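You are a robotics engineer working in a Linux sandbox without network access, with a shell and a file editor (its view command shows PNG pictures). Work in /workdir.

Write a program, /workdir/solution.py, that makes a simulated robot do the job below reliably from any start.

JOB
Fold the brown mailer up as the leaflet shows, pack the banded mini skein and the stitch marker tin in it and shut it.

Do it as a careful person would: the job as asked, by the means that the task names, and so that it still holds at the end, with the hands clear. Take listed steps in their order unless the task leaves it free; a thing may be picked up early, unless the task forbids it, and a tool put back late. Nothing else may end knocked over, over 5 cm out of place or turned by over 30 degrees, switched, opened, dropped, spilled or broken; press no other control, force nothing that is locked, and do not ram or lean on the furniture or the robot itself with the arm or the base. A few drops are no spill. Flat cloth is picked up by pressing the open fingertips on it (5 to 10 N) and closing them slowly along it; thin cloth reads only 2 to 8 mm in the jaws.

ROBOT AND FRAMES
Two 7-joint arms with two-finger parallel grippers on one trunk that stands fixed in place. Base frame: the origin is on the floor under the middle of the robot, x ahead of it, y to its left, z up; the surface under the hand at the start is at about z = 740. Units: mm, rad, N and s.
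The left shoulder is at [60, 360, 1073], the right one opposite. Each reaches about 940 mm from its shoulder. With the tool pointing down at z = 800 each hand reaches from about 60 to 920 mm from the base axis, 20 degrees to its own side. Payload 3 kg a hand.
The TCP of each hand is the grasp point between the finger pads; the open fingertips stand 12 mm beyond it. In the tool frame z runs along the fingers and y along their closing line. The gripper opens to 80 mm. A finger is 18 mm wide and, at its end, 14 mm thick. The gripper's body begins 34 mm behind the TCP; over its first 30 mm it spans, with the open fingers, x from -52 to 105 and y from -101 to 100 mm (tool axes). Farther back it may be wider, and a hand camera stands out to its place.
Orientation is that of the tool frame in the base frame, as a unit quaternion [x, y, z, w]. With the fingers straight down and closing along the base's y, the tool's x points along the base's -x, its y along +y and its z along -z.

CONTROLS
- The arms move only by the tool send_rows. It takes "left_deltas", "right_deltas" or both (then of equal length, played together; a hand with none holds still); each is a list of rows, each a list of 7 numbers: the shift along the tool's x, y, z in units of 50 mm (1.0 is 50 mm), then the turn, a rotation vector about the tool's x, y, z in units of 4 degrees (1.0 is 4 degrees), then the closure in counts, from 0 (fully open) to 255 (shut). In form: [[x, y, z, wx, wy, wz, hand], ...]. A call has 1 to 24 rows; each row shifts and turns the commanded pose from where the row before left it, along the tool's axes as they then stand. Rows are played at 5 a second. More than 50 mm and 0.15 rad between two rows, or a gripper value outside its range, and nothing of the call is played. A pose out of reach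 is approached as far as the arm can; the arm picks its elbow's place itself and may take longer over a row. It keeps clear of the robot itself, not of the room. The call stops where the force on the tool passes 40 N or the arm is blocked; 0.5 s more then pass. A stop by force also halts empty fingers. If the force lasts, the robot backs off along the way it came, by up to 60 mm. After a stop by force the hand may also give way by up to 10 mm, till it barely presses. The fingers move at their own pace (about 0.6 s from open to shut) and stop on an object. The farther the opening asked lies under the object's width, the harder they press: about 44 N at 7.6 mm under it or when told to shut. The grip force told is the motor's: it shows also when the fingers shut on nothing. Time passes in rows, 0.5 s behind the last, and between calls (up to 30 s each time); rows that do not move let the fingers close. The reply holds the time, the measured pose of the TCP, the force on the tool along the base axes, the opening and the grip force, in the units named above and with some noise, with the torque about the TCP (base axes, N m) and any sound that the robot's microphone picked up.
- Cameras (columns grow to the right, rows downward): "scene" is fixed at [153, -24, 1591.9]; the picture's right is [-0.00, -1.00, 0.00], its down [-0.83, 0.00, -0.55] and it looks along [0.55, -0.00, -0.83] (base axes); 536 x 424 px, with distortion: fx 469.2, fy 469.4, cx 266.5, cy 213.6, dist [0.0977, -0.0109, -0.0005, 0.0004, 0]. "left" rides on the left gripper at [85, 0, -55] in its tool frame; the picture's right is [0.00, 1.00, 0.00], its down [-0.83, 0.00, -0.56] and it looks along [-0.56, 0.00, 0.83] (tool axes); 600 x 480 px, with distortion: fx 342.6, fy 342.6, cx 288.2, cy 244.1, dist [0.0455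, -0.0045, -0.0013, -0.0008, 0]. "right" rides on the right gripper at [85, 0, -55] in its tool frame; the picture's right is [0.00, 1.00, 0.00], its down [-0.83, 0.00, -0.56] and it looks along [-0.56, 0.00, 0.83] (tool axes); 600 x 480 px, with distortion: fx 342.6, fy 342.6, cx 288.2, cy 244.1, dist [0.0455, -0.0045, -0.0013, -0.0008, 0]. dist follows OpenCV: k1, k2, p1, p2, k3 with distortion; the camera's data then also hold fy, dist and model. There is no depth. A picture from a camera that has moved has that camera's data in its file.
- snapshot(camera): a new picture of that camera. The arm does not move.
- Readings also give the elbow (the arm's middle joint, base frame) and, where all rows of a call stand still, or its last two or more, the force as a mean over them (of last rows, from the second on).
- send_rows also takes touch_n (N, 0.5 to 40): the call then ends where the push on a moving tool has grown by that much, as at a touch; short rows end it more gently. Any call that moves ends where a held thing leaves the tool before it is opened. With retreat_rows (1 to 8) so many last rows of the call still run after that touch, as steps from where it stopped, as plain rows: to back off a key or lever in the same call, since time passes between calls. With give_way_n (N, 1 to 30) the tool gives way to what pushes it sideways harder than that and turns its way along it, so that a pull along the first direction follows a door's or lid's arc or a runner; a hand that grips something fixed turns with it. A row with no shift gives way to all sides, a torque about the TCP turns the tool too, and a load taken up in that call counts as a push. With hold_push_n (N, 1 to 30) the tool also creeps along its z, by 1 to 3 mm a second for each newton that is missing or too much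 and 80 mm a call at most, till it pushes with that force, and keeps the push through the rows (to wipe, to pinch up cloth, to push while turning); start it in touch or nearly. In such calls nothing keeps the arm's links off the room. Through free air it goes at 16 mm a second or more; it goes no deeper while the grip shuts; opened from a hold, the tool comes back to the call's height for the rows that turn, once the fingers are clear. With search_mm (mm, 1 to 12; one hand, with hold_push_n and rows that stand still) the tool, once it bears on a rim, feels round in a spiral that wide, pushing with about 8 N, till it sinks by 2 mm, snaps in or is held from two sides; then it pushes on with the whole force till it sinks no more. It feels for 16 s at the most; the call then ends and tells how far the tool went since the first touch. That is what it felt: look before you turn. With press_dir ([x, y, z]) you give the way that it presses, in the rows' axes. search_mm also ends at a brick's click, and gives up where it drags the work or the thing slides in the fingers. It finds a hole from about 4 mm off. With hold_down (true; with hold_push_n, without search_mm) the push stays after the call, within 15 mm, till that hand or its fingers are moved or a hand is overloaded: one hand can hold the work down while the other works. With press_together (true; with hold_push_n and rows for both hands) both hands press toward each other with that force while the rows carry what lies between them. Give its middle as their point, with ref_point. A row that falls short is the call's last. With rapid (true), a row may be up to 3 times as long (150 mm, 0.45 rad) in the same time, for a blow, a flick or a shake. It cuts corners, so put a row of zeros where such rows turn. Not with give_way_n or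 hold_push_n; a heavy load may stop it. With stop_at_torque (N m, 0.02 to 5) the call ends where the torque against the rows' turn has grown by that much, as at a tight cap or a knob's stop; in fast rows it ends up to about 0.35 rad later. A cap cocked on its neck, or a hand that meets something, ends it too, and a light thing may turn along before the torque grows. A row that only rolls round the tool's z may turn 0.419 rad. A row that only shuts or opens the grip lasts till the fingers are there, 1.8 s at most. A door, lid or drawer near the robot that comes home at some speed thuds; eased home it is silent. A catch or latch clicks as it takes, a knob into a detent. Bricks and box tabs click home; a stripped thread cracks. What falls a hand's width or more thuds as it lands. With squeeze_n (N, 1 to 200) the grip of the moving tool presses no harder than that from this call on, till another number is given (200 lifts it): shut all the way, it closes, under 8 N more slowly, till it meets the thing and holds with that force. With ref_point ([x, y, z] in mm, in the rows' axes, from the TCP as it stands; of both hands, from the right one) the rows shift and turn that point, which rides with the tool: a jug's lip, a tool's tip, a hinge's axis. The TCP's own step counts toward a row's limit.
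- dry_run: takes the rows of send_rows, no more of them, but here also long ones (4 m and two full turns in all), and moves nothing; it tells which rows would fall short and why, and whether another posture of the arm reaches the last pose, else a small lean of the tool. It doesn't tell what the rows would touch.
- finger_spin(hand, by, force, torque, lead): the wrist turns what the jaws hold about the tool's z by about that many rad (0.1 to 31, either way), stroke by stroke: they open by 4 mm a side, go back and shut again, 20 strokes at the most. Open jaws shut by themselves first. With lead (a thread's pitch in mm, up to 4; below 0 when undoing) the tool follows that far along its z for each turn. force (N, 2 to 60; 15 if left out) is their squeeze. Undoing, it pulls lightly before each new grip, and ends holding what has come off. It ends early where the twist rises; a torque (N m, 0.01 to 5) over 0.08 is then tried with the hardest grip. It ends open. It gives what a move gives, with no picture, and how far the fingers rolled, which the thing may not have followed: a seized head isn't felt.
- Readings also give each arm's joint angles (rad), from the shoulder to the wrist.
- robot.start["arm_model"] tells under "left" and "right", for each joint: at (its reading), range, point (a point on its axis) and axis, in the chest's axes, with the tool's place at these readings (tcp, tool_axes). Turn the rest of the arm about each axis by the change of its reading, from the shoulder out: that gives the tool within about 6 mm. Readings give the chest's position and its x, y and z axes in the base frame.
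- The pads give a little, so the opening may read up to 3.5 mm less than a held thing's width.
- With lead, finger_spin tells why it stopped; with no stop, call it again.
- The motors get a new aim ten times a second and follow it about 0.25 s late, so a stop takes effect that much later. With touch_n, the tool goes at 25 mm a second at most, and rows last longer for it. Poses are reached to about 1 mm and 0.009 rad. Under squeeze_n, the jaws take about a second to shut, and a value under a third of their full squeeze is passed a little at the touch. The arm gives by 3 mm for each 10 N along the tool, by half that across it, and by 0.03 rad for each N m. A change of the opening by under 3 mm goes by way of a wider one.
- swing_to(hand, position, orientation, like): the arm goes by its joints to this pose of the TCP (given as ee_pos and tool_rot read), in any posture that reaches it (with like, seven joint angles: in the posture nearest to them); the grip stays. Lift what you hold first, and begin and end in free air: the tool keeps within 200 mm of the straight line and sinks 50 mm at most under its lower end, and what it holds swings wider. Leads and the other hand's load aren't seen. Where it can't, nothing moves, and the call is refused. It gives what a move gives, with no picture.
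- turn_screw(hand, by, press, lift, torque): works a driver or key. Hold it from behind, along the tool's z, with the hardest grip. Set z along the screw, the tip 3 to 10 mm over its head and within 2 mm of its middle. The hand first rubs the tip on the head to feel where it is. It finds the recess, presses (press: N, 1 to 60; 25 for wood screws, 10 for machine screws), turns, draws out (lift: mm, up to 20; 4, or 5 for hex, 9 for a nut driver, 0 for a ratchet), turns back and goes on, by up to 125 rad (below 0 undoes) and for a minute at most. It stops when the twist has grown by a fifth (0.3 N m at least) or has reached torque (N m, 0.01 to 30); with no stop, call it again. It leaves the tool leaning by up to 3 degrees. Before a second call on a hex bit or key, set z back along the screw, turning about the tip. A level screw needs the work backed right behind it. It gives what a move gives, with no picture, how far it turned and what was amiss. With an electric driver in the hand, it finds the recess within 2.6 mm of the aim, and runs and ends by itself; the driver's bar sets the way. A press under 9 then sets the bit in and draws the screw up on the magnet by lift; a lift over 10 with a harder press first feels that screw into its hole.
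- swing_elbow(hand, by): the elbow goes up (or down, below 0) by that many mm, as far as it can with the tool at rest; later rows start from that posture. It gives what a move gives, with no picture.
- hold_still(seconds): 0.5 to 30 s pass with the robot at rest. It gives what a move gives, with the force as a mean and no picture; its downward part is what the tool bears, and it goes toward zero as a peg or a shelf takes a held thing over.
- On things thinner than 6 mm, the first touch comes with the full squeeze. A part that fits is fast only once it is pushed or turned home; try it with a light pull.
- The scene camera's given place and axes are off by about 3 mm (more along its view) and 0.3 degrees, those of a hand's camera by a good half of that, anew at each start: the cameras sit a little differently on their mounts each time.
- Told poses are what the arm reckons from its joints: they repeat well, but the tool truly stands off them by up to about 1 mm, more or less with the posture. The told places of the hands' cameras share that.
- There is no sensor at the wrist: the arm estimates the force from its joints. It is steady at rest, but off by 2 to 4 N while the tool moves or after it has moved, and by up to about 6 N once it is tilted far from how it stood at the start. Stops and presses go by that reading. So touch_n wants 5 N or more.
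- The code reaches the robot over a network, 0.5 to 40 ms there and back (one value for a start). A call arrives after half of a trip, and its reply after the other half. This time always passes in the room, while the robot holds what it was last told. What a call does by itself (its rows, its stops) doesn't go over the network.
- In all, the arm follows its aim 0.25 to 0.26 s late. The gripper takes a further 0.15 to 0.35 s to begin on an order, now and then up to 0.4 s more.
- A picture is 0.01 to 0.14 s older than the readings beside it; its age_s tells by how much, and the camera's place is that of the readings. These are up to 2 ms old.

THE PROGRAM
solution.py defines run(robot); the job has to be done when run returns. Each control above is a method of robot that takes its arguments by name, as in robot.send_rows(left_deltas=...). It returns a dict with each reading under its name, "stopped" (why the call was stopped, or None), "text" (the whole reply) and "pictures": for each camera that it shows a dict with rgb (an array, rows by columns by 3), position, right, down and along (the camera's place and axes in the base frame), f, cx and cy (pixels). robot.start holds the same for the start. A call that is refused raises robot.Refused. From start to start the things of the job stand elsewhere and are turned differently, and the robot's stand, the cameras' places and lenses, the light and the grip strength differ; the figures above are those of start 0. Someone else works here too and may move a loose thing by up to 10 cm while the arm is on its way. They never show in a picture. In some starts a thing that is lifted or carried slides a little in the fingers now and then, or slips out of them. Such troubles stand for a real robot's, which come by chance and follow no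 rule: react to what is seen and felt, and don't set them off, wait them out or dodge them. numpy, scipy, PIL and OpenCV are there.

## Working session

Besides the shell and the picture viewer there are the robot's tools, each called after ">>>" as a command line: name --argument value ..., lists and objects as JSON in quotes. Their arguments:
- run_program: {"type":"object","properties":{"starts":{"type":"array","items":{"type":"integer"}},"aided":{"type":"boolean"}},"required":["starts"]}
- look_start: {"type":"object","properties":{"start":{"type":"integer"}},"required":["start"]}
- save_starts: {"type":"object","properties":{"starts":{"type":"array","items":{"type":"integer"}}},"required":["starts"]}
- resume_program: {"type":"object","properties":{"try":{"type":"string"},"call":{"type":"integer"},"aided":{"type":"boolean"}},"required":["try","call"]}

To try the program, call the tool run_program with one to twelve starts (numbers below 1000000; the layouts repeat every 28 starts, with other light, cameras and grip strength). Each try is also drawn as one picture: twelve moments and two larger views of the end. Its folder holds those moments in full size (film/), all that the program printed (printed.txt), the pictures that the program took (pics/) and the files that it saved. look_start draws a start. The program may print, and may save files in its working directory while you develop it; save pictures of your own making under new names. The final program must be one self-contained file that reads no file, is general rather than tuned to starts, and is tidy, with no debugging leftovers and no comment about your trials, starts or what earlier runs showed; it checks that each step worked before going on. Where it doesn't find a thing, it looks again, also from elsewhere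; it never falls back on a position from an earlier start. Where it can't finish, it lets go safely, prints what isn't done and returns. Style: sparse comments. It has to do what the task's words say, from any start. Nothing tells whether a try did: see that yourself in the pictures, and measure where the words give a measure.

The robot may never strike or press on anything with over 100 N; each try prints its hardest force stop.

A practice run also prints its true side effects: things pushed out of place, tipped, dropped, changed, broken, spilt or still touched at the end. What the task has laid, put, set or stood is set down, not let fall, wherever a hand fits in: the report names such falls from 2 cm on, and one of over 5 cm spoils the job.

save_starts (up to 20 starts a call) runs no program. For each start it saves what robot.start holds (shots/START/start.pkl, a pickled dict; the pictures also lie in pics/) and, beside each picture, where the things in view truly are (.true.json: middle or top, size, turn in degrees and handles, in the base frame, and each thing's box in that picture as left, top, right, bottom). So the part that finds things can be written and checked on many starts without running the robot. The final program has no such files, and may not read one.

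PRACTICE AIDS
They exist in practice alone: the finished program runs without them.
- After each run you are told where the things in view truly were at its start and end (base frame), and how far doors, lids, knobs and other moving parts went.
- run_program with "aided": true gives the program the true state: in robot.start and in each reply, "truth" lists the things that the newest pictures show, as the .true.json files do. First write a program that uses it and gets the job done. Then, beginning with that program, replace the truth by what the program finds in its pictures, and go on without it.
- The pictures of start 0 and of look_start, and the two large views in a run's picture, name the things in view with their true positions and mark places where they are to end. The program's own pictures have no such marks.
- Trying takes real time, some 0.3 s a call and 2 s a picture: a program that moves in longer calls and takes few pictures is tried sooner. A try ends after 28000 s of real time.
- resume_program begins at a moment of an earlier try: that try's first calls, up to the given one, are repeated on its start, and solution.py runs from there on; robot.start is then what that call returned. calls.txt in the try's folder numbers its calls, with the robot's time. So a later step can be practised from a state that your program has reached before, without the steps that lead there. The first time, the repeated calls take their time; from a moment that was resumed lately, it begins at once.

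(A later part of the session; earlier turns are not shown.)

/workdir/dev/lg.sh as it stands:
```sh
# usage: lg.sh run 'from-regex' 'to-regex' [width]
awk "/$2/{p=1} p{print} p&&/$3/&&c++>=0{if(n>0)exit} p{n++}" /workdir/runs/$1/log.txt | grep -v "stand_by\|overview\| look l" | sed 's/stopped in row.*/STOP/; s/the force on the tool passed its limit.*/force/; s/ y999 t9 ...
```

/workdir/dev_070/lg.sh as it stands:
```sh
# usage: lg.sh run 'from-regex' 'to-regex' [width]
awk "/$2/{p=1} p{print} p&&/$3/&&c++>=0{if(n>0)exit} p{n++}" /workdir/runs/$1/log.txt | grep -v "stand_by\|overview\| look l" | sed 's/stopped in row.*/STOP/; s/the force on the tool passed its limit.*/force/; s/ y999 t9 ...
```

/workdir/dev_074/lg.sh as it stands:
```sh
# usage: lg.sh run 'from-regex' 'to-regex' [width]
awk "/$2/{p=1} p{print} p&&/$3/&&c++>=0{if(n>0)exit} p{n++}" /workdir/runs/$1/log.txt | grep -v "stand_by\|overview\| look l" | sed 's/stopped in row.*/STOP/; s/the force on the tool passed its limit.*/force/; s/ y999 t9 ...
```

>>> run_program --starts '[126056,525035,780319,738883,703580,60678,236851,110967]'

```text
start 126056: the program ran to its end; ended at 442 s after 204 calls; force stops 2, the hardest at 40 N; side effects: none; picture: runs/074_start126056/film.png
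truly, at the start (base frame, mm): brown mailer middle [579.0, -8.0, 741.0], turned -148.0 degrees; banded mini skein middle [851.0, 205.0, 752.0], turned 93.0 degrees; brown mailer inside top [581.0, -12.0, 743.0], turned -148.0 degrees; stitch marker tin middle [481.0, -245.0, 749.0], turned -168.0 degrees; brown mailer right back ear middle [528.0, -142.0, 741.0], turned to 0.0 degrees (shut 90.0, open 0.0); brown mailer right lid wing middle [581.0, -212.0, 741.0], turned to 0.0 degrees (shut 90.0, open 0.0); brown mailer right inner wall middle [410.0, -115.0, 741.0], turned to 0.0 degrees (shut 90.0, open 0.0); brown mailer right wall top middle [440.0, -96.0, 741.0], turned to 0.0 degrees (shut 90.0, open 0.0); brown mailer left front ear middle [629.0, 125.0, 741.0], turned to -0.0 degrees (shut 90.0, open 0.0); brown mailer right outer wall middle [471.0, -76.0, 741.0], turned to -0.0 degrees (shut 90.0, open 0.0); brown mailer front wall middle [532.0, 65.0, 741.0], turned to 0.0 degrees (shut 90.0, open 0.0); brown mailer lid middle [671.0, -155.0, 741.0], turned to -0.0 degrees (shut 90.0, open 0.0); brown mailer back wall middle [626.0, -83.0, 741.0], turned to -0.0 degrees (shut 90.0, open 0.0); brown mailer left outer wall middle [686.0, 59.0, 741.0], turned to -0.0 degrees (shut 90.0, open 0.0); brown mailer left wall top middle [718.0, 79.0, 741.0], turned to 0.0 degrees (shut 90.0, open 0.0); brown mailer right front ear middle [437.0, 4.0, 741.0], turned to -0.0 degrees (shut 90.0, open 0.0)
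truly, at the end (base frame, mm): brown mailer middle [452.0, -78.0, 742.0], turned -103.0 degrees; banded mini skein middle [840.0, 211.0, 752.0]; brown mailer inside top [456.0, -79.0, 743.0], turned -103.0 degrees; stitch marker tin middle [630.0, -367.0, 749.0], turned -168.0 degrees; brown mailer right front ear middle [363.0, -169.0, 775.0], turned to -38.4 degrees (shut 90.0, open 0.0); brown mailer left front ear middle [412.0, 43.0, 775.0], turned to -38.4 degrees (shut 90.0, open 0.0); brown mailer right inner wall middle [406.0, -273.0, 742.0], turned to 0.0 degrees (shut 90.0, open 0.0); brown mailer left inner wall middle [497.0, 117.0, 742.0], turned to 0.1 degrees (shut 90.0, open 0.0); brown mailer right wall top middle [415.0, -237.0, 742.0], turned to -0.0 degrees (shut 90.0, open 0.0); brown mailer left wall top middle [489.0, 82.0, 742.0], turned to 0.0 degrees (shut 90.0, open 0.0); brown mailer right outer wall middle [423.0, -201.0, 742.0], turned to -0.0 degrees (shut 90.0, open 0.0); brown mailer left outer wall middle [480.0, 46.0, 742.0], turned to -0.0 degrees (shut 90.0, open 0.0); brown mailer right back ear middle [510.0, -208.0, 742.0], turned to 0.7 degrees (shut 90.0, open 0.0); brown mailer left back ear middle [561.0, 14.0, 742.0], turned to 0.3 degrees (shut 90.0, open 0.0); brown mailer front wall middle [402.0, -66.0, 775.0], turned to 95.5 degrees (shut 90.0, open 0.0); brown mailer right lid wing middle [596.0, -221.0, 747.0], turned to 0.0 degrees (shut 90.0, open 0.0)
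truly, parts that move: brown mailer right back ear turns from 90 (shut) to 0 (open) degrees: 0 at the start, 0 to 0.8 on the way, 0.7 at the end; brown mailer right lid wing turns from 90 (shut) to 0 (open) degrees: 0 at the start, 0 to 0.1 on the way, 0 at the end; brown mailer right inner wall turns from 90 (shut) to 0 (open) degrees: 0 at the start, -0.2 to 0 on the way, 0 at the end; brown mailer right wall top turns from 90 (shut) to 0 (open) degrees: 0 at the start, -0.2 to 0.1 on the way, -0 at the end; brown mailer left front ear turns from 90 (shut) to 0 (open) degrees: -0 at the start, -68.9 to -0 on the way, -38.4 at the end; brown mailer right outer wall turns from 90 (shut) to 0 (open) degrees: -0 at the start, -0.1 to 0.6 on the way, -0 at the end; brown mailer front wall turns from 90 (shut) to 0 (open) degrees: 0 at the start, 0 to 159.7 on the way, 95.5 at the end; brown mailer lid turns from 90 (shut) to 0 (open) degrees: -0 at the start, -0 to 21.7 on the way, 6.6 at the end
Hitch: the card is not between the fingers
Hitch: the card is not between the fingers
Hitch: the card is not between the fingers
Hitch: stopped in row 10 (right hand): the force on the tool passed its limit at 40 N (the readings are from after the stop); the commanded pose is no
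Hitch: the card is not between the fingers
Hitch: stopped in row 9 (right hand): the force on the tool passed its limit at 40 N (the readings are from after the stop); the commanded pose is now
Not done: folding the front and back and all that follows it (it failed six times).

start 525035: the program ran to its end; ended at 834 s after 393 calls; force stops 0; side effects: none; picture: runs/074_start525035/film.png
truly, at the start (base frame, mm): brown mailer middle [659.0, -144.0, 741.0], turned 122.0 degrees; banded mini skein middle [882.0, 65.0, 752.0], turned -137.0 degrees; brown mailer inside top [656.0, -146.0, 743.0], turned 122.0 degrees; stitch marker tin middle [368.0, -337.0, 749.0], turned 52.0 degrees; brown mailer tuck flap middle [443.0, -281.0, 741.0], turned to -0.0 degrees (shut 90.0, open 0.0); brown mailer lid middle [513.0, -237.0, 741.0], turned to -0.0 degrees (shut 90.0, open 0.0); brown mailer right lid wing middle [455.0, -147.0, 741.0], turned to 0.0 degrees (shut 90.0, open 0.0); brown mailer left lid wing middle [570.0, -327.0, 741.0], turned to 0.0 degrees (shut 90.0, open 0.0); brown mailer back wall middle [585.0, -191.0, 741.0], turned to -0.0 degrees (shut 90.0, open 0.0); brown mailer right back ear middle [525.0, -94.0, 741.0], turned to 0.0 degrees (shut 90.0, open 0.0); brown mailer left back ear middle [647.0, -287.0, 741.0], turned to 0.0 degrees (shut 90.0, open 0.0); brown mailer right outer wall middle [591.0, -37.0, 741.0], turned to -0.0 degrees (shut 90.0, open 0.0); brown mailer left outer wall middle [727.0, -251.0, 741.0], turned to -0.0 degrees (shut 90.0, open 0.0); brown mailer right wall top middle [571.0, -6.0, 741.0], turned to 0.0 degrees (shut 90.0, open 0.0); brown mailer left wall top middle [747.0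, -283.0, 741.0], turned to 0.0 degrees (shut 90.0, open 0.0); brown mailer right inner wall middle [552.0, 25.0, 741.0], turned to 0.0 degrees (shut 90.0, open 0.0)
truly, at the end (base frame, mm): brown mailer right wall top middle [481.0, -243.0, 809.0], turned to 88.7 degrees (shut 90.0, open 0.0); brown mailer left wall top middle [512.0, -65.0, 809.0], turned to 88.7 degrees (shut 90.0, open 0.0); brown mailer right lid wing middle [485.0, -235.0, 782.0], turned to 90.3 degrees (shut 90.0, open 0.0); brown mailer right outer wall middle [480.0, -246.0, 775.0], turned to 89.6 degrees (shut 90.0, open 0.0); brown mailer right inner wall middle [481.0, -239.0, 776.0], turned to 90.7 degrees (shut 90.0, open 0.0); brown mailer left lid wing middle [513.0, -75.0, 782.0], turned to 93.3 degrees (shut 90.0, open 0.0); brown mailer left outer wall middle [513.0, -62.0, 775.0], turned to 89.6 degrees (shut 90.0, open 0.0); brown mailer left inner wall middle [512.0, -69.0, 776.0], turned to 90.7 degrees (shut 90.0, open 0.0); brown mailer lid middle [498.0, -154.0, 807.0], turned to 91.8 degrees (shut 90.0, open 0.0); brown mailer tuck flap middle [447.0, -145.0, 775.0], turned to 87.8 degrees (shut 90.0, open 0.0); brown mailer front wall middle [443.0, -144.0, 775.0], turned to 89.7 degrees (shut 90.0, open 0.0); brown mailer back wall middle [550.0, -164.0, 775.0], turned to 90.0 degrees (shut 90.0, open 0.0)
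truly, parts that move: brown mailer tuck flap turns from 90 (shut) to 0 (open) degrees: -0 at the start, -10.2 to 116.8 on the way, 87.8 at the end; brown mailer lid turns from 90 (shut) to 0 (open) degrees: -0 at the start, -15.3 to 91.8 on the way, 91.8 at the end; brown mailer right lid wing turns from 90 (shut) to 0 (open) degrees: 0 at the start, -1 to 159.6 on the way, 90.3 at the end; brown mailer left lid wing turns from 90 (shut) to 0 (open) degrees: 0 at the start, 0 to 158.8 on the way, 93.3 at the end; brown mailer back wall turns from 90 (shut) to 0 (open) degrees: -0 at the start, -0.1 to 134.1 on the way, 90 at the end; brown mailer right back ear turns from 90 (shut) to 0 (open) degrees: 0 at the start, 0 to 139.8 on the way, 89.5 at the end; brown mailer left back ear turns from 90 (shut) to 0 (open) degrees: 0 at the start, 0 to 142.1 on the way, 89.5 at the end; brown mailer right outer wall turns from 90 (shut) to 0 (open) degrees: -0 at the start, -0 to 90.5 on the way, 89.6 at the end
The mailer is folded, packed and shut.

start 780319: the program ran to its end; ended at 766 s after 369 calls; force stops 0; side effects: banded mini skein was let fall 3 cm into its place; picture: runs/074_start780319/film.png
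truly, at the start (base frame, mm): brown mailer middle [569.0, -26.0, 741.0], turned -132.0 degrees; banded mini skein middle [824.0, 67.0, 752.0], turned -109.0 degrees; brown mailer inside top [572.0, -29.0, 743.0], turned -132.0 degrees; stitch marker tin middle [532.0, -251.0, 749.0], turned -83.0 degrees; brown mailer left front ear middle [582.0, 116.0, 741.0], turned to -0.0 degrees (shut 90.0, open 0.0); brown mailer left wall top middle [679.0, 95.0, 741.0], turned to 0.0 degrees (shut 90.0, open 0.0); brown mailer left outer wall middle [655.0, 68.0, 741.0], turned to -0.0 degrees (shut 90.0, open 0.0); brown mailer front wall middle [505.0, 32.0, 741.0], turned to 0.0 degrees (shut 90.0, open 0.0); brown mailer left inner wall middle [704.0, 122.0, 741.0], turned to 0.0 degrees (shut 90.0, open 0.0); brown mailer right lid wing middle [625.0, -222.0, 741.0], turned to 0.0 degrees (shut 90.0, open 0.0); brown mailer right back ear middle [556.0, -168.0, 741.0], turned to 0.0 degrees (shut 90.0, open 0.0); brown mailer tuck flap middle [758.0, -198.0, 741.0], turned to -0.0 degrees (shut 90.0, open 0.0); brown mailer lid middle [697.0, -143.0, 741.0], turned to -0.0 degrees (shut 90.0, open 0.0); mailer leaflet middle [901.0, -296.0, 873.0], turned -131.0 degrees; brown mailer left back ear middle [709.0, 0.0, 741.0], turned to 0.0 degrees (shut 90.0, open 0.0); brown mailer back wall middle [634.0, -85.0, 741.0], turned to -0.0 degrees (shut 90.0, open 0.0)
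truly, at the end (base frame, mm): brown mailer right wall top middle [482.0, -245.0, 809.0], turned to 89.1 degrees (shut 90.0, open 0.0); brown mailer left wall top middle [518.0, -68.0, 809.0], turned to 89.3 degrees (shut 90.0, open 0.0); brown mailer right lid wing middle [488.0, -236.0, 782.0], turned to 93.1 degrees (shut 90.0, open 0.0); brown mailer right outer wall middle [481.0, -248.0, 775.0], turned to 89.6 degrees (shut 90.0, open 0.0); brown mailer right inner wall middle [483.0, -241.0, 776.0], turned to 90.3 degrees (shut 90.0, open 0.0); brown mailer left lid wing middle [520.0, -78.0, 782.0], turned to 92.8 degrees (shut 90.0, open 0.0); brown mailer left outer wall middle [518.0, -65.0, 775.0], turned to 89.6 degrees (shut 90.0, open 0.0); brown mailer left inner wall middle [517.0, -72.0, 776.0], turned to 90.1 degrees (shut 90.0, open 0.0); brown mailer lid middle [503.0, -157.0, 807.0], turned to 93.0 degrees (shut 90.0, open 0.0); brown mailer tuck flap middle [451.0, -147.0, 775.0], turned to 86.4 degrees (shut 90.0, open 0.0); brown mailer front wall middle [447.0, -146.0, 775.0], turned to 89.9 degrees (shut 90.0, open 0.0); brown mailer back wall middle [553.0, -167.0, 775.0], turned to 88.7 degrees (shut 90.0, open 0.0)
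truly, parts that move: brown mailer left front ear turns from 90 (shut) to 0 (open) degrees: -0 at the start, -37 to 160.9 on the way, 89.5 at the end; brown mailer left wall top turns from 90 (shut) to 0 (open) degrees: 0 at the start, -4.3 to 90.6 on the way, 89.3 at the end; brown mailer left outer wall turns from 90 (shut) to 0 (open) degrees: -0 at the start, -0 to 90.5 on the way, 89.6 at the end; brown mailer front wall turns from 90 (shut) to 0 (open) degrees: 0 at the start, 0 to 150.6 on the way, 89.9 at the end; brown mailer left inner wall turns from 90 (shut) to 0 (open) degrees: 0 at the start, 0 to 130.5 on the way, 90.1 at the end; brown mailer right lid wing turns from 90 (shut) to 0 (open) degrees: 0 at the start, -1.3 to 158.6 on the way, 93.1 at the end; brown mailer right back ear turns from 90 (shut) to 0 (open) degrees: 0 at the start, 0 to 144.1 on the way, 89.5 at the end; brown mailer tuck flap turns from 90 (shut) to 0 (open) degrees: -0 at the start, -10.8 to 114.5 on the way, 86.4 at the end
The mailer is folded, packed and shut.

start 738883: the program ran to its end; ended at 797 s after 382 calls; force stops 0; side effects: none; picture: runs/074_start738883/film.png
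truly, at the start (base frame, mm): brown mailer middle [560.0, -138.0, 741.0], turned -46.0 degrees; banded mini skein middle [636.0, 141.0, 752.0], turned -55.0 degrees; brown mailer inside top [563.0, -135.0, 743.0], turned -46.0 degrees; stitch marker tin middle [349.0, -221.0, 749.0], turned 142.0 degrees; brown mailer right front ear middle [578.0, -279.0, 741.0], turned to -0.0 degrees (shut 90.0, open 0.0); brown mailer front wall middle [498.0, -198.0, 741.0], turned to 0.0 degrees (shut 90.0, open 0.0); brown mailer right outer wall middle [649.0, -229.0, 741.0], turned to -0.0 degrees (shut 90.0, open 0.0); brown mailer right wall top middle [674.0, -255.0, 741.0], turned to 0.0 degrees (shut 90.0, open 0.0); brown mailer left inner wall middle [421.0, 6.0, 741.0], turned to -0.0 degrees (shut 90.0, open 0.0); brown mailer left back ear middle [542.0, 4.0, 741.0], turned to 0.0 degrees (shut 90.0, open 0.0); brown mailer left wall top middle [446.0, -20.0, 741.0], turned to -0.0 degrees (shut 90.0, open 0.0); brown mailer right inner wall middle [700.0, -281.0, 741.0], turned to 0.0 degrees (shut 90.0, open 0.0); brown mailer left outer wall middle [472.0, -47.0, 741.0], turned to -0.0 degrees (shut 90.0, open 0.0); brown mailer left lid wing middle [610.0, 60.0, 741.0], turned to 0.0 degrees (shut 90.0, open 0.0); brown mailer right back ear middle [701.0, -159.0, 741.0], turned to 0.0 degrees (shut 90.0, open 0.0); brown mailer left front ear middle [419.0, -116.0, 741.0], turned to -0.0 degrees (shut 90.0, open 0.0)
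truly, at the end (base frame, mm): brown mailer right wall top middle [477.0, -240.0, 809.0], turned to 89.5 degrees (shut 90.0, open 0.0); brown mailer left wall top middle [515.0, -64.0, 809.0], turned to 87.8 degrees (shut 90.0, open 0.0); brown mailer right lid wing middle [482.0, -232.0, 782.0], turned to 91.9 degrees (shut 90.0, open 0.0); brown mailer right outer wall middle [476.0, -243.0, 775.0], turned to 89.6 degrees (shut 90.0, open 0.0); brown mailer right inner wall middle [478.0, -236.0, 776.0], turned to 89.9 degrees (shut 90.0, open 0.0); brown mailer left lid wing middle [516.0, -72.0, 782.0], turned to 89.1 degrees (shut 90.0, open 0.0); brown mailer left outer wall middle [516.0, -61.0, 775.0], turned to 89.6 degrees (shut 90.0, open 0.0); brown mailer left inner wall middle [514.0, -68.0, 776.0], turned to 91.6 degrees (shut 90.0, open 0.0); brown mailer lid middle [498.0, -152.0, 807.0], turned to 92.2 degrees (shut 90.0, open 0.0); brown mailer front wall middle [443.0, -141.0, 775.0], turned to 90.0 degrees (shut 90.0, open 0.0); brown mailer tuck flap middle [447.0, -141.0, 775.0], turned to 87.4 degrees (shut 90.0, open 0.0); brown mailer back wall middle [549.0, -164.0, 775.0], turned to 89.8 degrees (shut 90.0, open 0.0)
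truly, parts that move: brown mailer right front ear turns from 90 (shut) to 0 (open) degrees: -0 at the start, -41.2 to 157.1 on the way, 89.5 at the end; brown mailer front wall turns from 90 (shut) to 0 (open) degrees: 0 at the start, 0 to 151.5 on the way, 90 at the end; brown mailer right outer wall turns from 90 (shut) to 0 (open) degrees: -0 at the start, -0 to 90.5 on the way, 89.6 at the end; brown mailer right wall top turns from 90 (shut) to 0 (open) degrees: 0 at the start, -4.1 to 91 on the way, 89.5 at the end; brown mailer left inner wall turns from 90 (shut) to 0 (open) degrees: -0 at the start, -0 to 126.8 on the way, 91.6 at the end; brown mailer left back ear turns from 90 (shut) to 0 (open) degrees: 0 at the start, -1.2 to 141.9 on the way, 89.5 at the end; brown mailer left wall top turns from 90 (shut) to 0 (open) degrees: -0 at the start, -4 to 89.4 on the way, 87.8 at the end; brown mailer right inner wall turns from 90 (shut) to 0 (open) degrees: 0 at the start, 0 to 131.6 on the way, 89.9 at the end
Hitch: the tin was moved
The mailer is folded, packed and shut.

start 703580: the program ran to its end; ended at 809 s after 385 calls; force stops 0; side effects: banded mini skein was let fall 3 cm into its place; picture: runs/074_start703580/film.png
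truly, at the start (base frame, mm): brown mailer middle [547.0, -104.0, 741.0], turned -166.0 degrees; banded mini skein middle [827.0, 85.0, 752.0], turned -93.0 degrees; brown mailer inside top [548.0, -108.0, 743.0], turned -166.0 degrees; stitch marker tin middle [315.0, -321.0, 749.0], turned -131.0 degrees; brown mailer right lid wing middle [486.0, -298.0, 741.0], turned to 0.0 degrees (shut 90.0, open 0.0); brown mailer right back ear middle [458.0, -216.0, 741.0], turned to 0.0 degrees (shut 90.0, open 0.0); brown mailer left front ear middle [636.0, 8.0, 741.0], turned to -0.0 degrees (shut 90.0, open 0.0); brown mailer lid middle [590.0, -272.0, 741.0], turned to -0.0 degrees (shut 90.0, open 0.0); brown mailer right wall top middle [388.0, -145.0, 741.0], turned to 0.0 degrees (shut 90.0, open 0.0); brown mailer right inner wall middle [353.0, -153.0, 741.0], turned to 0.0 degrees (shut 90.0, open 0.0); brown mailer right outer wall middle [424.0, -135.0, 741.0], turned to -0.0 degrees (shut 90.0, open 0.0); brown mailer tuck flap middle [610.0, -352.0, 741.0], turned to -0.0 degrees (shut 90.0, open 0.0); brown mailer back wall middle [568.0, -189.0, 741.0], turned to -0.0 degrees (shut 90.0, open 0.0); brown mailer front wall middle [525.0, -19.0, 741.0], turned to 0.0 degrees (shut 90.0, open 0.0); brown mailer left wall top middle [705.0, -63.0, 741.0], turned to 0.0 degrees (shut 90.0, open 0.0); brown mailer left outer wall middle [670.0, -73.0, 741.0], turned to -0.0 degrees (shut 90.0, open 0.0)
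truly, at the end (base frame, mm): brown mailer middle [492.0, -155.0, 741.0], turned -100.0 degrees; brown mailer right wall top middle [477.0, -244.0, 809.0], turned to 90.0 degrees (shut 90.0, open 0.0); brown mailer left wall top middle [508.0, -66.0, 809.0], turned to 88.4 degrees (shut 90.0, open 0.0); brown mailer right outer wall middle [476.0, -247.0, 775.0], turned to 89.6 degrees (shut 90.0, open 0.0); brown mailer right lid wing middle [482.0, -235.0, 781.0], turned to 93.0 degrees (shut 90.0, open 0.0); brown mailer right inner wall middle [477.0, -240.0, 776.0], turned to 89.4 degrees (shut 90.0, open 0.0); brown mailer left outer wall middle [509.0, -63.0, 775.0], turned to 89.6 degrees (shut 90.0, open 0.0); brown mailer left lid wing middle [510.0, -76.0, 781.0], turned to 92.6 degrees (shut 90.0, open 0.0); brown mailer left inner wall middle [508.0, -70.0, 776.0], turned to 90.9 degrees (shut 90.0, open 0.0); brown mailer lid middle [495.0, -155.0, 806.0], turned to 93.3 degrees (shut 90.0, open 0.0); brown mailer front wall middle [439.0, -145.0, 775.0], turned to 89.4 degrees (shut 90.0, open 0.0); brown mailer tuck flap middle [443.0, -146.0, 774.0], turned to 86.1 degrees (shut 90.0, open 0.0); brown mailer back wall middle [546.0, -165.0, 775.0], turned to 89.2 degrees (shut 90.0, open 0.0)
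truly, parts that move: brown mailer right lid wing turns from 90 (shut) to 0 (open) degrees: 0 at the start, -1.1 to 158.7 on the way, 93 at the end; brown mailer right back ear turns from 90 (shut) to 0 (open) degrees: 0 at the start, -3.1 to 141.1 on the way, 89.5 at the end; brown mailer left front ear turns from 90 (shut) to 0 (open) degrees: -0 at the start, -32.6 to 157.6 on the way, 89.5 at the end; brown mailer lid turns from 90 (shut) to 0 (open) degrees: -0 at the start, -19.8 to 93.3 on the way, 93.3 at the end; brown mailer right wall top turns from 90 (shut) to 0 (open) degrees: 0 at the start, -4.2 to 91.6 on the way, 90 at the end; brown mailer right inner wall turns from 90 (shut) to 0 (open) degrees: 0 at the start, 0 to 129.9 on the way, 89.4 at the end; brown mailer right outer wall turns from 90 (shut) to 0 (open) degrees: -0 at the start, -0 to 90.6 on the way, 89.6 at the end; brown mailer tuck flap turns from 90 (shut) to 0 (open) degrees: -0 at the start, -11.1 to 117.9 on the way, 86.1 at the end
Hitch: the skein is not in the fingers
The mailer is folded, packed and shut.

start 60678: the program ran to its end; ended at 741 s after 355 calls; force stops 0; side effects: none; picture: runs/074_start60678/film.png
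truly, at the start (base frame, mm): brown mailer middle [529.0, -101.0, 741.0], turned -166.0 degrees; banded mini skein middle [795.0, 111.0, 752.0], turned -84.0 degrees; brown mailer inside top [530.0, -105.0, 743.0], turned -166.0 degrees; stitch marker tin middle [371.0, -267.0, 749.0], turned -104.0 degrees; brown mailer front wall middle [508.0, -16.0, 741.0], turned to 0.0 degrees (shut 90.0, open 0.0); brown mailer left front ear middle [619.0, 10.0, 741.0], turned to -0.0 degrees (shut 90.0, open 0.0); brown mailer tuck flap middle [591.0, -349.0, 741.0], turned to -0.0 degrees (shut 90.0, open 0.0); brown mailer lid middle [571.0, -269.0, 741.0], turned to -0.0 degrees (shut 90.0, open 0.0); brown mailer right front ear middle [398.0, -45.0, 741.0], turned to -0.0 degrees (shut 90.0, open 0.0); brown mailer right lid wing middle [468.0, -295.0, 741.0], turned to 0.0 degrees (shut 90.0, open 0.0); brown mailer left lid wing middle [675.0, -243.0, 741.0], turned to 0.0 degrees (shut 90.0, open 0.0); brown mailer back wall middle [551.0, -186.0, 741.0], turned to -0.0 degrees (shut 90.0, open 0.0); brown mailer left outer wall middle [653.0, -70.0, 741.0], turned to -0.0 degrees (shut 90.0, open 0.0); brown mailer right back ear middle [440.0, -212.0, 741.0], turned to 0.0 degrees (shut 90.0, open 0.0); brown mailer left wall top middle [688.0, -61.0, 741.0], turned to 0.0 degrees (shut 90.0, open 0.0); brown mailer left back ear middle [661.0, -157.0, 741.0], turned to 0.0 degrees (shut 90.0, open 0.0)
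truly, at the end (base frame, mm): brown mailer middle [492.0, -154.0, 741.0], turned -101.0 degrees; brown mailer right wall top middle [475.0, -242.0, 809.0], turned to 89.3 degrees (shut 90.0, open 0.0); brown mailer left wall top middle [510.0, -65.0, 809.0], turned to 89.6 degrees (shut 90.0, open 0.0); brown mailer right lid wing middle [481.0, -235.0, 782.0], turned to 90.7 degrees (shut 90.0, open 0.0); brown mailer left front ear middle [480.0, -59.0, 774.0], turned to 89.5 degrees (shut 90.0, open 0.0); brown mailer right outer wall middle [474.0, -246.0, 775.0], turned to 89.6 degrees (shut 90.0, open 0.0); brown mailer right inner wall middle [475.0, -239.0, 776.0], turned to 90.1 degrees (shut 90.0, open 0.0); brown mailer left lid wing middle [514.0, -75.0, 782.0], turned to 90.3 degrees (shut 90.0, open 0.0); brown mailer left outer wall middle [511.0, -62.0, 775.0], turned to 89.6 degrees (shut 90.0, open 0.0); brown mailer left inner wall middle [510.0, -69.0, 776.0], turned to 89.8 degrees (shut 90.0, open 0.0); brown mailer lid middle [496.0, -155.0, 807.0], turned to 93.7 degrees (shut 90.0, open 0.0); brown mailer tuck flap middle [444.0, -144.0, 776.0], turned to 85.6 degrees (shut 90.0, open 0.0); brown mailer front wall middle [439.0, -143.0, 775.0], turned to 88.6 degrees (shut 90.0, open 0.0); brown mailer back wall middle [547.0, -165.0, 775.0], turned to 87.8 degrees (shut 90.0, open 0.0)
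truly, parts that move: brown mailer front wall turns from 90 (shut) to 0 (open) degrees: 0 at the start, 0 to 150.7 on the way, 88.6 at the end; brown mailer left front ear turns from 90 (shut) to 0 (open) degrees: -0 at the start, -37.8 to 161.2 on the way, 89.5 at the end; brown mailer tuck flap turns from 90 (shut) to 0 (open) degrees: -0 at the start, -9.2 to 112.1 on the way, 85.6 at the end; brown mailer lid turns from 90 (shut) to 0 (open) degrees: -0 at the start, -12.3 to 93.7 on the way, 93.7 at the end; brown mailer right front ear turns from 90 (shut) to 0 (open) degrees: -0 at the start, -37.8 to 156.1 on the way, 89.5 at the end; brown mailer right lid wing turns from 90 (shut) to 0 (open) degrees: 0 at the start, -1.1 to 157.3 on the way, 90.7 at the end; brown mailer left lid wing turns from 90 (shut) to 0 (open) degrees: 0 at the start, 0 to 159.5 on the way, 90.3 at the end; brown mailer back wall turns from 90 (shut) to 0 (open) degrees: -0 at the start, -0 to 131.8 on the way, 87.8 at the end
The mailer is folded, packed and shut.

start 236851: the program ran to its end; ended at 436 s after 201 calls; force stops 0; side effects: none; picture: runs/074_start236851/film.png
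truly, at the start (base frame, mm): brown mailer middle [535.0, -109.0, 741.0], turned -112.0 degrees; banded mini skein middle [793.0, 150.0, 752.0], turned 133.0 degrees; brown mailer inside top [539.0, -111.0, 743.0], turned -112.0 degrees; stitch marker tin middle [324.0, -184.0, 749.0], turned -124.0 degrees; brown mailer right back ear middle [573.0, -247.0, 741.0], turned to 0.0 degrees (shut 90.0, open 0.0); brown mailer right wall top middle [475.0, -261.0, 741.0], turned to 0.0 degrees (shut 90.0, open 0.0); brown mailer right inner wall middle [461.0, -295.0, 741.0], turned to 0.0 degrees (shut 90.0, open 0.0); brown mailer right outer wall middle [488.0, -227.0, 741.0], turned to -0.0 degrees (shut 90.0, open 0.0); brown mailer right lid wing middle [657.0, -272.0, 741.0], turned to 0.0 degrees (shut 90.0, open 0.0); brown mailer left inner wall middle [609.0, 77.0, 741.0], turned to 0.0 degrees (shut 90.0, open 0.0); brown mailer left wall top middle [596.0, 43.0, 741.0], turned to 0.0 degrees (shut 90.0, open 0.0); brown mailer left front ear middle [497.0, 29.0, 741.0], turned to -0.0 degrees (shut 90.0, open 0.0); brown mailer left outer wall middle [582.0, 9.0, 741.0], turned to -0.0 degrees (shut 90.0, open 0.0); brown mailer back wall middle [617.0, -141.0, 741.0], turned to -0.0 degrees (shut 90.0, open 0.0); brown mailer lid middle [696.0, -173.0, 741.0], turned to -0.0 degrees (shut 90.0, open 0.0); brown mailer left back ear middle [657.0, -35.0, 741.0], turned to 0.0 degrees (shut 90.0, open 0.0)
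truly, at the end (base frame, mm): brown mailer middle [435.0, -125.0, 742.0], turned -103.0 degrees; banded mini skein middle [793.0, 150.0, 752.0], turned 133.0 degrees; brown mailer inside top [439.0, -126.0, 743.0], turned -103.0 degrees; stitch marker tin middle [743.0, 21.0, 749.0], turned -124.0 degrees; brown mailer right front ear middle [347.0, -217.0, 774.0], turned to -34.5 degrees (shut 90.0, open 0.0); brown mailer left front ear middle [396.0, -4.0, 774.0], turned to -34.5 degrees (shut 90.0, open 0.0); brown mailer right inner wall middle [391.0, -320.0, 742.0], turned to 0.2 degrees (shut 90.0, open 0.0); brown mailer left inner wall middle [480.0, 70.0, 742.0], turned to -0.1 degrees (shut 90.0, open 0.0); brown mailer right wall top middle [399.0, -285.0, 742.0], turned to 0.1 degrees (shut 90.0, open 0.0); brown mailer left wall top middle [472.0, 35.0, 742.0], turned to -0.1 degrees (shut 90.0, open 0.0); brown mailer left outer wall middle [464.0, -1.0, 742.0], turned to -0.0 degrees (shut 90.0, open 0.0); brown mailer right outer wall middle [407.0, -249.0, 742.0], turned to 0.0 degrees (shut 90.0, open 0.0); brown mailer left back ear middle [545.0, -33.0, 742.0], turned to 0.4 degrees (shut 90.0, open 0.0); brown mailer right back ear middle [494.0, -255.0, 742.0], turned to 0.4 degrees (shut 90.0, open 0.0); brown mailer front wall middle [385.0, -113.0, 775.0], turned to 93.5 degrees (shut 90.0, open 0.0); brown mailer left lid wing middle [628.0, -59.0, 747.0], turned to 0.0 degrees (shut 90.0, open 0.0)
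truly, parts that move: brown mailer right back ear turns from 90 (shut) to 0 (open) degrees: 0 at the start, 0 to 0.5 on the way, 0.4 at the end; brown mailer right wall top turns from 90 (shut) to 0 (open) degrees: 0 at the start, -0.1 to 0.2 on the way, 0.1 at the end; brown mailer right inner wall turns from 90 (shut) to 0 (open) degrees: 0 at the start, -0.1 to 0.3 on the way, 0.2 at the end; brown mailer right outer wall turns from 90 (shut) to 0 (open) degrees: -0 at the start, -0.1 to 0.5 on the way, 0 at the end; brown mailer right lid wing turns from 90 (shut) to 0 (open) degrees: 0 at the start, 0 to 0 on the way, -0 at the end; brown mailer left inner wall turns from 90 (shut) to 0 (open) degrees: 0 at the start, -0.1 to 0.1 on the way, -0.1 at the end; brown mailer left wall top turns from 90 (shut) to 0 (open) degrees: 0 at the start, -0.2 to 0.1 on the way, -0.1 at the end; brown mailer left front ear turns from 90 (shut) to 0 (open) degrees: -0 at the start, -64.5 to 0.1 on the way, -34.5 at the end
Hitch: the card is not between the fingers
Hitch: the card is not between the fingers
Hitch: the card is not between the fingers
Hitch: the card is not between the fingers
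Hitch: the card is not between the fingers
Hitch: the card is not between the fingers
Not done: folding the front and back and all that follows it (it failed six times).

start 110967: the program ran to its end; ended at 754 s after 365 calls; force stops 0; side effects: mini skein was dropped, not set down; banded mini skein was let fall 8 cm into its place; picture: runs/074_start110967/film.png
truly, at the start (base frame, mm): brown mailer middle [547.0, -39.0, 741.0], turned -96.0 degrees; banded mini skein middle [528.0, 254.0, 752.0], turned 178.0 degrees; brown mailer inside top [551.0, -39.0, 743.0], turned -96.0 degrees; stitch marker tin middle [652.0, -283.0, 749.0], turned 158.0 degrees; brown mailer left inner wall middle [567.0, 160.0, 741.0], turned to 0.0 degrees (shut 90.0, open 0.0); brown mailer left wall top middle [564.0, 124.0, 741.0], turned to 0.0 degrees (shut 90.0, open 0.0); brown mailer left outer wall middle [560.0, 88.0, 741.0], turned to -0.0 degrees (shut 90.0, open 0.0); brown mailer right inner wall middle [526.0, -238.0, 741.0], turned to 0.0 degrees (shut 90.0, open 0.0); brown mailer left back ear middle [644.0, 66.0, 741.0], turned to 0.0 degrees (shut 90.0, open 0.0); brown mailer right wall top middle [530.0, -202.0, 741.0], turned to 0.0 degrees (shut 90.0, open 0.0); brown mailer right back ear middle [621.0, -161.0, 741.0], turned to 0.0 degrees (shut 90.0, open 0.0); brown mailer left front ear middle [473.0, 83.0, 741.0], turned to -0.0 degrees (shut 90.0, open 0.0); brown mailer right outer wall middle [534.0, -165.0, 741.0], turned to -0.0 degrees (shut 90.0, open 0.0); brown mailer right lid wing middle [708.0, -163.0, 741.0], turned to 0.0 degrees (shut 90.0, open 0.0); brown mailer left lid wing middle [730.0, 50.0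, 741.0], turned to 0.0 degrees (shut 90.0, open 0.0); brown mailer back wall middle [634.0, -48.0, 741.0], turned to -0.0 degrees (shut 90.0, open 0.0)
truly, at the end (base frame, mm): brown mailer right wall top middle [494.0, -243.0, 809.0], turned to 89.1 degrees (shut 90.0, open 0.0); brown mailer left wall top middle [526.0, -65.0, 809.0], turned to 88.2 degrees (shut 90.0, open 0.0); brown mailer right lid wing middle [498.0, -234.0, 782.0], turned to 92.4 degrees (shut 90.0, open 0.0); brown mailer right outer wall middle [493.0, -246.0, 775.0], turned to 89.6 degrees (shut 90.0, open 0.0); brown mailer left lid wing middle [527.0, -75.0, 782.0], turned to 91.9 degrees (shut 90.0, open 0.0); brown mailer left outer wall middle [527.0, -62.0, 775.0], turned to 89.6 degrees (shut 90.0, open 0.0); brown mailer right inner wall middle [495.0, -239.0, 776.0], turned to 90.3 degrees (shut 90.0, open 0.0); brown mailer left inner wall middle [526.0, -69.0, 776.0], turned to 91.2 degrees (shut 90.0, open 0.0); brown mailer lid middle [511.0, -154.0, 807.0], turned to 91.4 degrees (shut 90.0, open 0.0); brown mailer tuck flap middle [460.0, -145.0, 776.0], turned to 88.2 degrees (shut 90.0, open 0.0); brown mailer front wall middle [457.0, -144.0, 775.0], turned to 89.9 degrees (shut 90.0, open 0.0); brown mailer back wall middle [563.0, -164.0, 775.0], turned to 90.2 degrees (shut 90.0, open 0.0)
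truly, parts that move: brown mailer left inner wall turns from 90 (shut) to 0 (open) degrees: 0 at the start, 0 to 129.6 on the way, 91.2 at the end; brown mailer left wall top turns from 90 (shut) to 0 (open) degrees: 0 at the start, -4.1 to 89.9 on the way, 88.2 at the end; brown mailer left outer wall turns from 90 (shut) to 0 (open) degrees: -0 at the start, -0 to 90.5 on the way, 89.6 at the end; brown mailer right inner wall turns from 90 (shut) to 0 (open) degrees: 0 at the start, 0 to 132.6 on the way, 90.3 at the end; brown mailer left back ear turns from 90 (shut) to 0 (open) degrees: 0 at the start, -0.5 to 141.5 on the way, 89.5 at the end; brown mailer right wall top turns from 90 (shut) to 0 (open) degrees: 0 at the start, -4 to 90.6 on the way, 89.1 at the end; brown mailer right back ear turns from 90 (shut) to 0 (open) degrees: 0 at the start, -0.5 to 139.7 on the way, 89.5 at the end; brown mailer left front ear turns from 90 (shut) to 0 (open) degrees: -0 at the start, -37.7 to 158.4 on the way, 89.5 at the end
The mailer is folded, packed and shut.
```

```bash
cd /workdir; sh dev/lg.sh 074_start236851 'CAL' 'NONE' 150 | grep -v "let_go\|stand" | head -62; grep -h LOOK runs/074_start126056/log.txt
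```

```text
CAL [array([ 0.6, -0.8, -0.6, 0.2, -1.5, -0.3]), array([-0.4, -1.2, 2.5, 1. , -1. , 0.5])] {}
STEP 0 lifting the front and back after call 47
48 start_walls l(374 22 120.5)w0.0 r(715 -276 121.4)w0.0 
49 buckle l(353 -99 4.7)w0.0 r(786 -182 4.5)w0.0 
50 feel_table l(353 -99 0.2)w0.0 touch
51 feel_table l(353 -99 1.6)w0.0 
52 feel_table r(785 -183 0.5)w0.0 touch
53 feel_table r(786 -183 1.6)w0.0 
54 buckle l(360 -101 0.2)F(-10 2 3)w0.0 r(778 -182 3.1)F(11 -2 0)w0.0 
55 buckle l(353 -99 6.2)w0.0 
56 buckle l(364 -102 5.8)F(-12 0 4)w0.0 r(779 -182 3.1)F(9 -1 -2)w0.0 
57 buckle r(786 -182 6.8)w0.0 
58 buckle l(350 -98 44.2)w0.0 r(788 -184 44.2)w0.0 
LOOK [(0, 97), (-80, 97), (-61, 97)] x 489 y -153 yaw -101 front 21 tuck 25
STEP 1 folding the front and back after call 63
64 fold_front l(359 -102 5.2)w0.0 r(501 -177 60.0)w80.1 
65 press r(501 -177 11.1)w80.1 
66 press r(501 -177 7.6)w80.1 touch
67 press r(502 -177 7.3)F(-3 -3 14)w80.1 
68 fold_front l(379 -106 7.7)w0.0 
69 fold_front l(470 -123 35.9)w0.0 
70 fold_front l(478 -125 26.4)F(-5 2 13)w0.0 
72 pull_back r(743 -189 6.7)w69.9 
73 scoop r(693 -181 49.5)F(15 -4 3)w72.0 
74 scoop r(717 -185 47.4)F(10 -1 2)w19.8 
75 scoop r(717 -185 47.6)F(10 -1 3)w19.5 
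Hitch: the card is not between the fingers
LOOK [(0, 69), (-114, 79), (824, 81)] x 478 y -144 yaw -102 front 86 back -2 lid 9 tuck 24 left front ear -0 left back ear 1 right front ear -24 right
87 fold_front l(349 -90 5.4)w0.0 r(489 -170 60.3)w79.5 
88 press r(490 -169 11.1)w79.5 
89 press r(489 -169 7.6)w79.5 touch
90 press r(489 -169 7.3)F(-3 -2 14)w79.5 
91 fold_front l(369 -94 7.6)w0.0 
92 fold_front l(459 -113 34.0)w0.0 
93 fold_front l(467 -115 22.9)F(-4 1 9)w0.0 
95 pull_back r(730 -187 6.1)w69.6 
96 scoop r(682 -178 48.9)F(14 -3 2)w71.4 
97 scoop r(703 -181 46.7)w19.5 
98 scoop r(703 -181 46.6)w19.5 
Hitch: the card is not between the fingers
LOOK [(0, 68), (1327, 96), (1295, 96)] x 468 y -138 yaw -103 front 93 back -2 lid 9 tuck 24 left front ear -33 left back ear 1 right front ear -33 rig
110 fold_front l(339 -82 5.0)w0.0 r(479 -162 60.5)w79.8 
111 press r(479 -163 11.0)w79.8 
112 press r(479 -163 7.4)w79.8 touch
113 press r(479 -163 7.0)F(-5 -2 14)w79.8 
114 fold_front l(359 -87 7.1)w0.0 
115 fold_front l(449 -108 33.6)w0.0 
116 fold_front l(456 -109 22.3)F(-3 0 6)w0.0 
118 pull_back r(720 -183 6.4)w69.6 
119 scoop r(671 -174 49.8)F(14 -4 2)w71.7 
120 scoop r(692 -177 45.0)w15.3 
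121 scoop r(690 -176 44.5)w10.2 
Hitch: the card is not between the fingers
LOOK [(0, 65), (1944, 95), (1910, 95)] x 459 y -133 yaw -103 front 94 back -2 lid 11 tuck 32 left front ear -35 left back ear 1 right front ear -35 ri
132 fold_front l(331 -76 5.5)w0.0 r(469 -158 59.4)w79.5 
133 press r(469 -158 10.9)w79.5 
134 press r(470 -158 7.3)w79.5 touch
135 press r(470 -158 7.0)F(-4 -2 15)w79.5 
136 fold_front l(351 -81 8.2)w0.0 
137 fold_front l(440 -101 34.2)w0.0 
138 fold_front l(448 -104 22.5)F(-4 -1 7)w0.0 
140 pull_back r(710 -181 6.5)w69.6 
LOOK [(0, 94), (-80, 94), (-200, 95)] x 460 y -88 yaw -99
LOOK [(0, 96), (-80, 96), (-124, 96)] x 466 y -91 yaw -99 front 20 tuck 25
LOOK [(0, 60), (529, 79), (2183, 96)] x 459 y -86 yaw -100 front 92 back -3 lid 9 tuck 21 left front ear -30 left back ear 2 right front ear -30 right back ear 2
LOOK [(0, 59), (1752, 95), (1745, 95)] x 449 y -77 yaw -101 front 95 back -2 lid 10 tuck 21 left front ear -38 left back ear 1 right front ear -37 right back ear 2
LOOK [(0, 57), (1931, 93), (1945, 94)] x 439 y -71 yaw -102 front 95 back -1 lid 7 tuck 22 left front ear -38 left back ear 1 right front ear -37 right back ear 0
LOOK [(0, 65), (2307, 94), (2224, 94)] x 451 y -74 yaw -102 front 96 back -1 lid 9 tuck 22 left front ear -38 left back ear 1 right front ear -38 right back ear 1
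LOOK [(0, 58), (2000, 93), (2024, 93)] x 439 y -70 yaw -102 front 96 back -1 lid 8 tuck 22 left front ear -39 left back ear 1 right front ear -38 right back ear 1
LOOK [(0, 59), (2180, 94), (1940, 88)] x 452 y -78 yaw -103 front 96 back -2 lid 10 tuck 22 left front ear -39 left back ear 1 right front ear -39 right back ear 1
```

```bash
cd /workdir; sh dev/lg.sh 074_start110967 'STEP 7' 'STEP 8' 200; for d in runs/074*; do echo $d $(grep -m2 LOOK $d/log.txt | tail -1 | sed 's/.*\]//') $(grep -A6 -m1 scoop $d/log.txt | grep -o "w[0-9.]*"); done
```

```text
STEP 7 packing the skein after call 246
247 stand r(304 -651 290.0)w79.8 
249 take l(492 257 121.7)w79.6 
251 take l(494 255 35.8)w48.6 
252 take l(494 255 6.9)w48.6 
253 take l(494 255 6.5)w11.8 
254 take l(494 255 21.4)w11.8 
255 pack l(455 107 183.2)w11.5 
256 stand r(408 -328 270.1)w79.8 
LOOK [(0, 100), (-80, 100), (-118, 100)] x 502 y -151 yaw -98
259 stand r(434 -426 289.8)w79.8 
261 pack l(516 -148 95.8)w11.5 
262 set_down l(516 -147 95.5)w11.5 
263 set_down l(515 -148 70.7)w11.5 
264 set_down l(515 -148 70.7)w19.5 
265 set_down l(515 -148 70.7)w41.5 
266 set_down l(516 -147 95.9)w41.5 
267 pack l(436 30 267.8)w41.5 
269 stand l(459 45 269.6)w79.5 r(408 -328 270.0)w79.8 
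LOOK [(0, 98), (-80, 98), (-124, 98)] x 501 y -151 yaw -98
STEP 8 packing the tin after call 273
runs/074_start110967 x 484 y -152 yaw -100 front 21 tuck 22 w70.5 w16.2 w2.7 w2.7 w2.9 w2.7 w49.6
runs/074_start126056 x 466 y -91 yaw -99 front 20 tuck 25 w73.7 w21.3 w20.9 w w23.2 w44.8 w23.9
runs/074_start236851 x 489 y -153 yaw -101 front 21 tuck 25 w72.0 w19.8 w19.5 w w23.7 w33.0 w24.0
runs/074_start525035 x 487 y -172 yaw -100 front 21 tuck 24 w70.4 w16.3 w2.6 w2.6 w2.9 w2.6 w49.9
runs/074_start60678 x 456 y -107 yaw -93 front 20 tuck 22 w70.3 w15.9 w2.6 w2.6 w2.6 w2.6 w49.6
runs/074_start703580 x 484 y -171 yaw -99 front 21 tuck 22 w70.5 w16.2 w3.0 w3.0 w3.0 w2.7 w50.4
runs/074_start738883 x 479 y -153 yaw -100 front 21 tuck 23 w70.5 w16.1 w2.6 w2.6 w2.6 w2.6 w50.2
runs/074_start780319 x 477 y -132 yaw -100 front 20 tuck 25 w70.4 w16.0 w2.6 w2.6 w2.6 w2.6 w50.2
```

```bash
cd /workdir; for d in runs/06* runs/071* runs/074*; do grep -q "STEP 1 " $d/log.txt && echo $(basename $d) $(grep -m2 LOOK $d/log.txt | tail -1 | sed 's/.*\]//' | cut -c1-40) $(sed -n '/STEP 0/,/STEP 1/p' $d/log.txt | grep -o "tuck=[0-9]*" | tail -1) $(grep -m1 scoop $d/log.txt | cut -d')' -f2- | cut -d'|' -f1); done | cut -c1-120
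```

```text
060_start1 0.2 -0.9 0.0 tuck=22 w69.9 tuck=84 lfe=-36 rfe=-36
060_start2 0.7 0.9 0.1 tuck=20 w69.9 F=152 tuck=82 lfe=-43 rfe=-43
060_start4 0.2 -0.0 0.1 tuck=21 w70.2 tuck=82 lfe=-42 rfe=-42
060_start5 0.5 -0.3 -0.4 tuck=19 w70.4 tuck=83 lfe=-42 rfe=-42
060_start6 1.6 -0.2 -0.0 tuck=20 w70.1 F=149 tuck=83
060_start8 -0.0 -0.2 0.1 tuck=22 w70.3 tuck=83 lfe=-29 rfe=-29
061_start11 0.1 -0.0 0.4 tuck=20 w70.3 tuck=84 lfe=-35 rfe=-35
061_start12 1.7 0.5 -0.5 tuck=20 w70.2 tuck=82 lfe=-39 rfe=-39
061_start4 0.2 0.2 -0.1 tuck=20 w70.2 tuck=83 lfe=-38 rfe=-38
061_start5 1.3 -1.1 -0.3 tuck=20 w70.4 tuck=83
062_start13 0.8 0.2 -0.3 tuck=20 w70.4 tuck=82 lfe=-42 rfe=-42
062_start15 1.1 -1.5 -0.2 tuck=20 w70.4 F=152 tuck=83 lfe=-44 rfe=-44
062_start16 0.5 -0.0 0.0 tuck=20 w70.6 F=150 tuck=83 lfe=-33 rfe=-33
062_start17 0.2 0.2 0.3 tuck=20 w70.4 tuck=84 lfe=-35 rfe=-35
062_start18 0.6 -0.6 -0.3 tuck=20 w70.7 F=152 tuck=83 lfe=-42 rfe=-42
062_start19 0.9 0.2 -0.2 tuck=20 w70.4 tuck=84 lfe=-34 rfe=-34
062_start20 -0.4 -0.1 -0.2 tuck=20 w70.2 tuck=84 lfe=-38 rfe=-38
062_start21 1.1 -0.2 0.3 tuck=20 w70.1 tuck=83 lfe=-37 rfe=-37
065_start14 -1.5 1.1 0.5 tuck=22 w70.3 tuck=87 lfe=-24 rfe=-24
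065_start21 1.2 0.6 -0.4 tuck=20 w70.1 tuck=83 lfe=-45 rfe=-45
065_start22 -0.5 -0.8 -0.3 tuck=20 w70.4 tuck=84 lfe=-38 rfe=-38
065_start23 -0.7 -0.9 -0.7 tuck=20 w70.5 tuck=83 lfe=-38 rfe=-38
065_start25 -0.4 -0.5 0.4 tuck=20 w70.7 F=150 tuck=83 lfe=-33 rfe=-33
065_start26 -0.3 0.0 -0.1 tuck=20 w70.5 tuck=83 lfe=-39 rfe=-39
065_start27 -0.7 -0.5 0.2 tuck=22 w70.3 tuck=83
071_start0 0.5 -0.5 0.1 tuck=21 w70.2 tuck=83 lfe=-39 rfe=-39
071_start1 0.5 -0.4 0.4 tuck=20 w70.3 tuck=83 lfe=-40 rfe=-40
071_start2 0.4 1.1 0.2 tuck=20 w70.0 tuck=83 lfe=-38 rfe=-38
071_start24 0.5 0.1 -0.3 tuck=20 w70.5 tuck=83
071_start25 -0.0 0.0 0.5 tuck=21 w70.5 tuck=82 lfe=-35 rfe=-35
071_start6 1.3 -0.4 -0.4 tuck 24(19) tuck=19 w70.3 tuck=84
071_start7 0.4 -0.7 -0.3 tuck=20 w70.6 F=150 tuck=84 lfe=-33 rfe=-33
071_start8 0.6 -1.1 0.1 tuck=22 w70.1 F=149 tuck=83 lfe=-29 rfe=-29
074_start110967 x 484 y -152 yaw -100 front 21 tuck 22 w70.5
074_start126056 x 466 y -91 yaw -99 front 20 tuck 25 F(16 -3 2)w73.7
074_start236851 x 489 y -153 yaw -101 front 21 tuck 25 F(15 -4 3)w72.0
074_start525035 x 487 y -172 yaw -100 front 21 tuck 24 w70.4
074_start60678 x 456 y -107 yaw -93 front 20 tuck 22 w70.3
074_start703580 x 484 y -171 yaw -99 front 21 tuck 22 w70.5
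074_start738883 x 479 y -153 yaw -100 front 21 tuck 23 w70.5
074_start780319 x 477 y -132 yaw -100 front 20 tuck 25 w70.4
```

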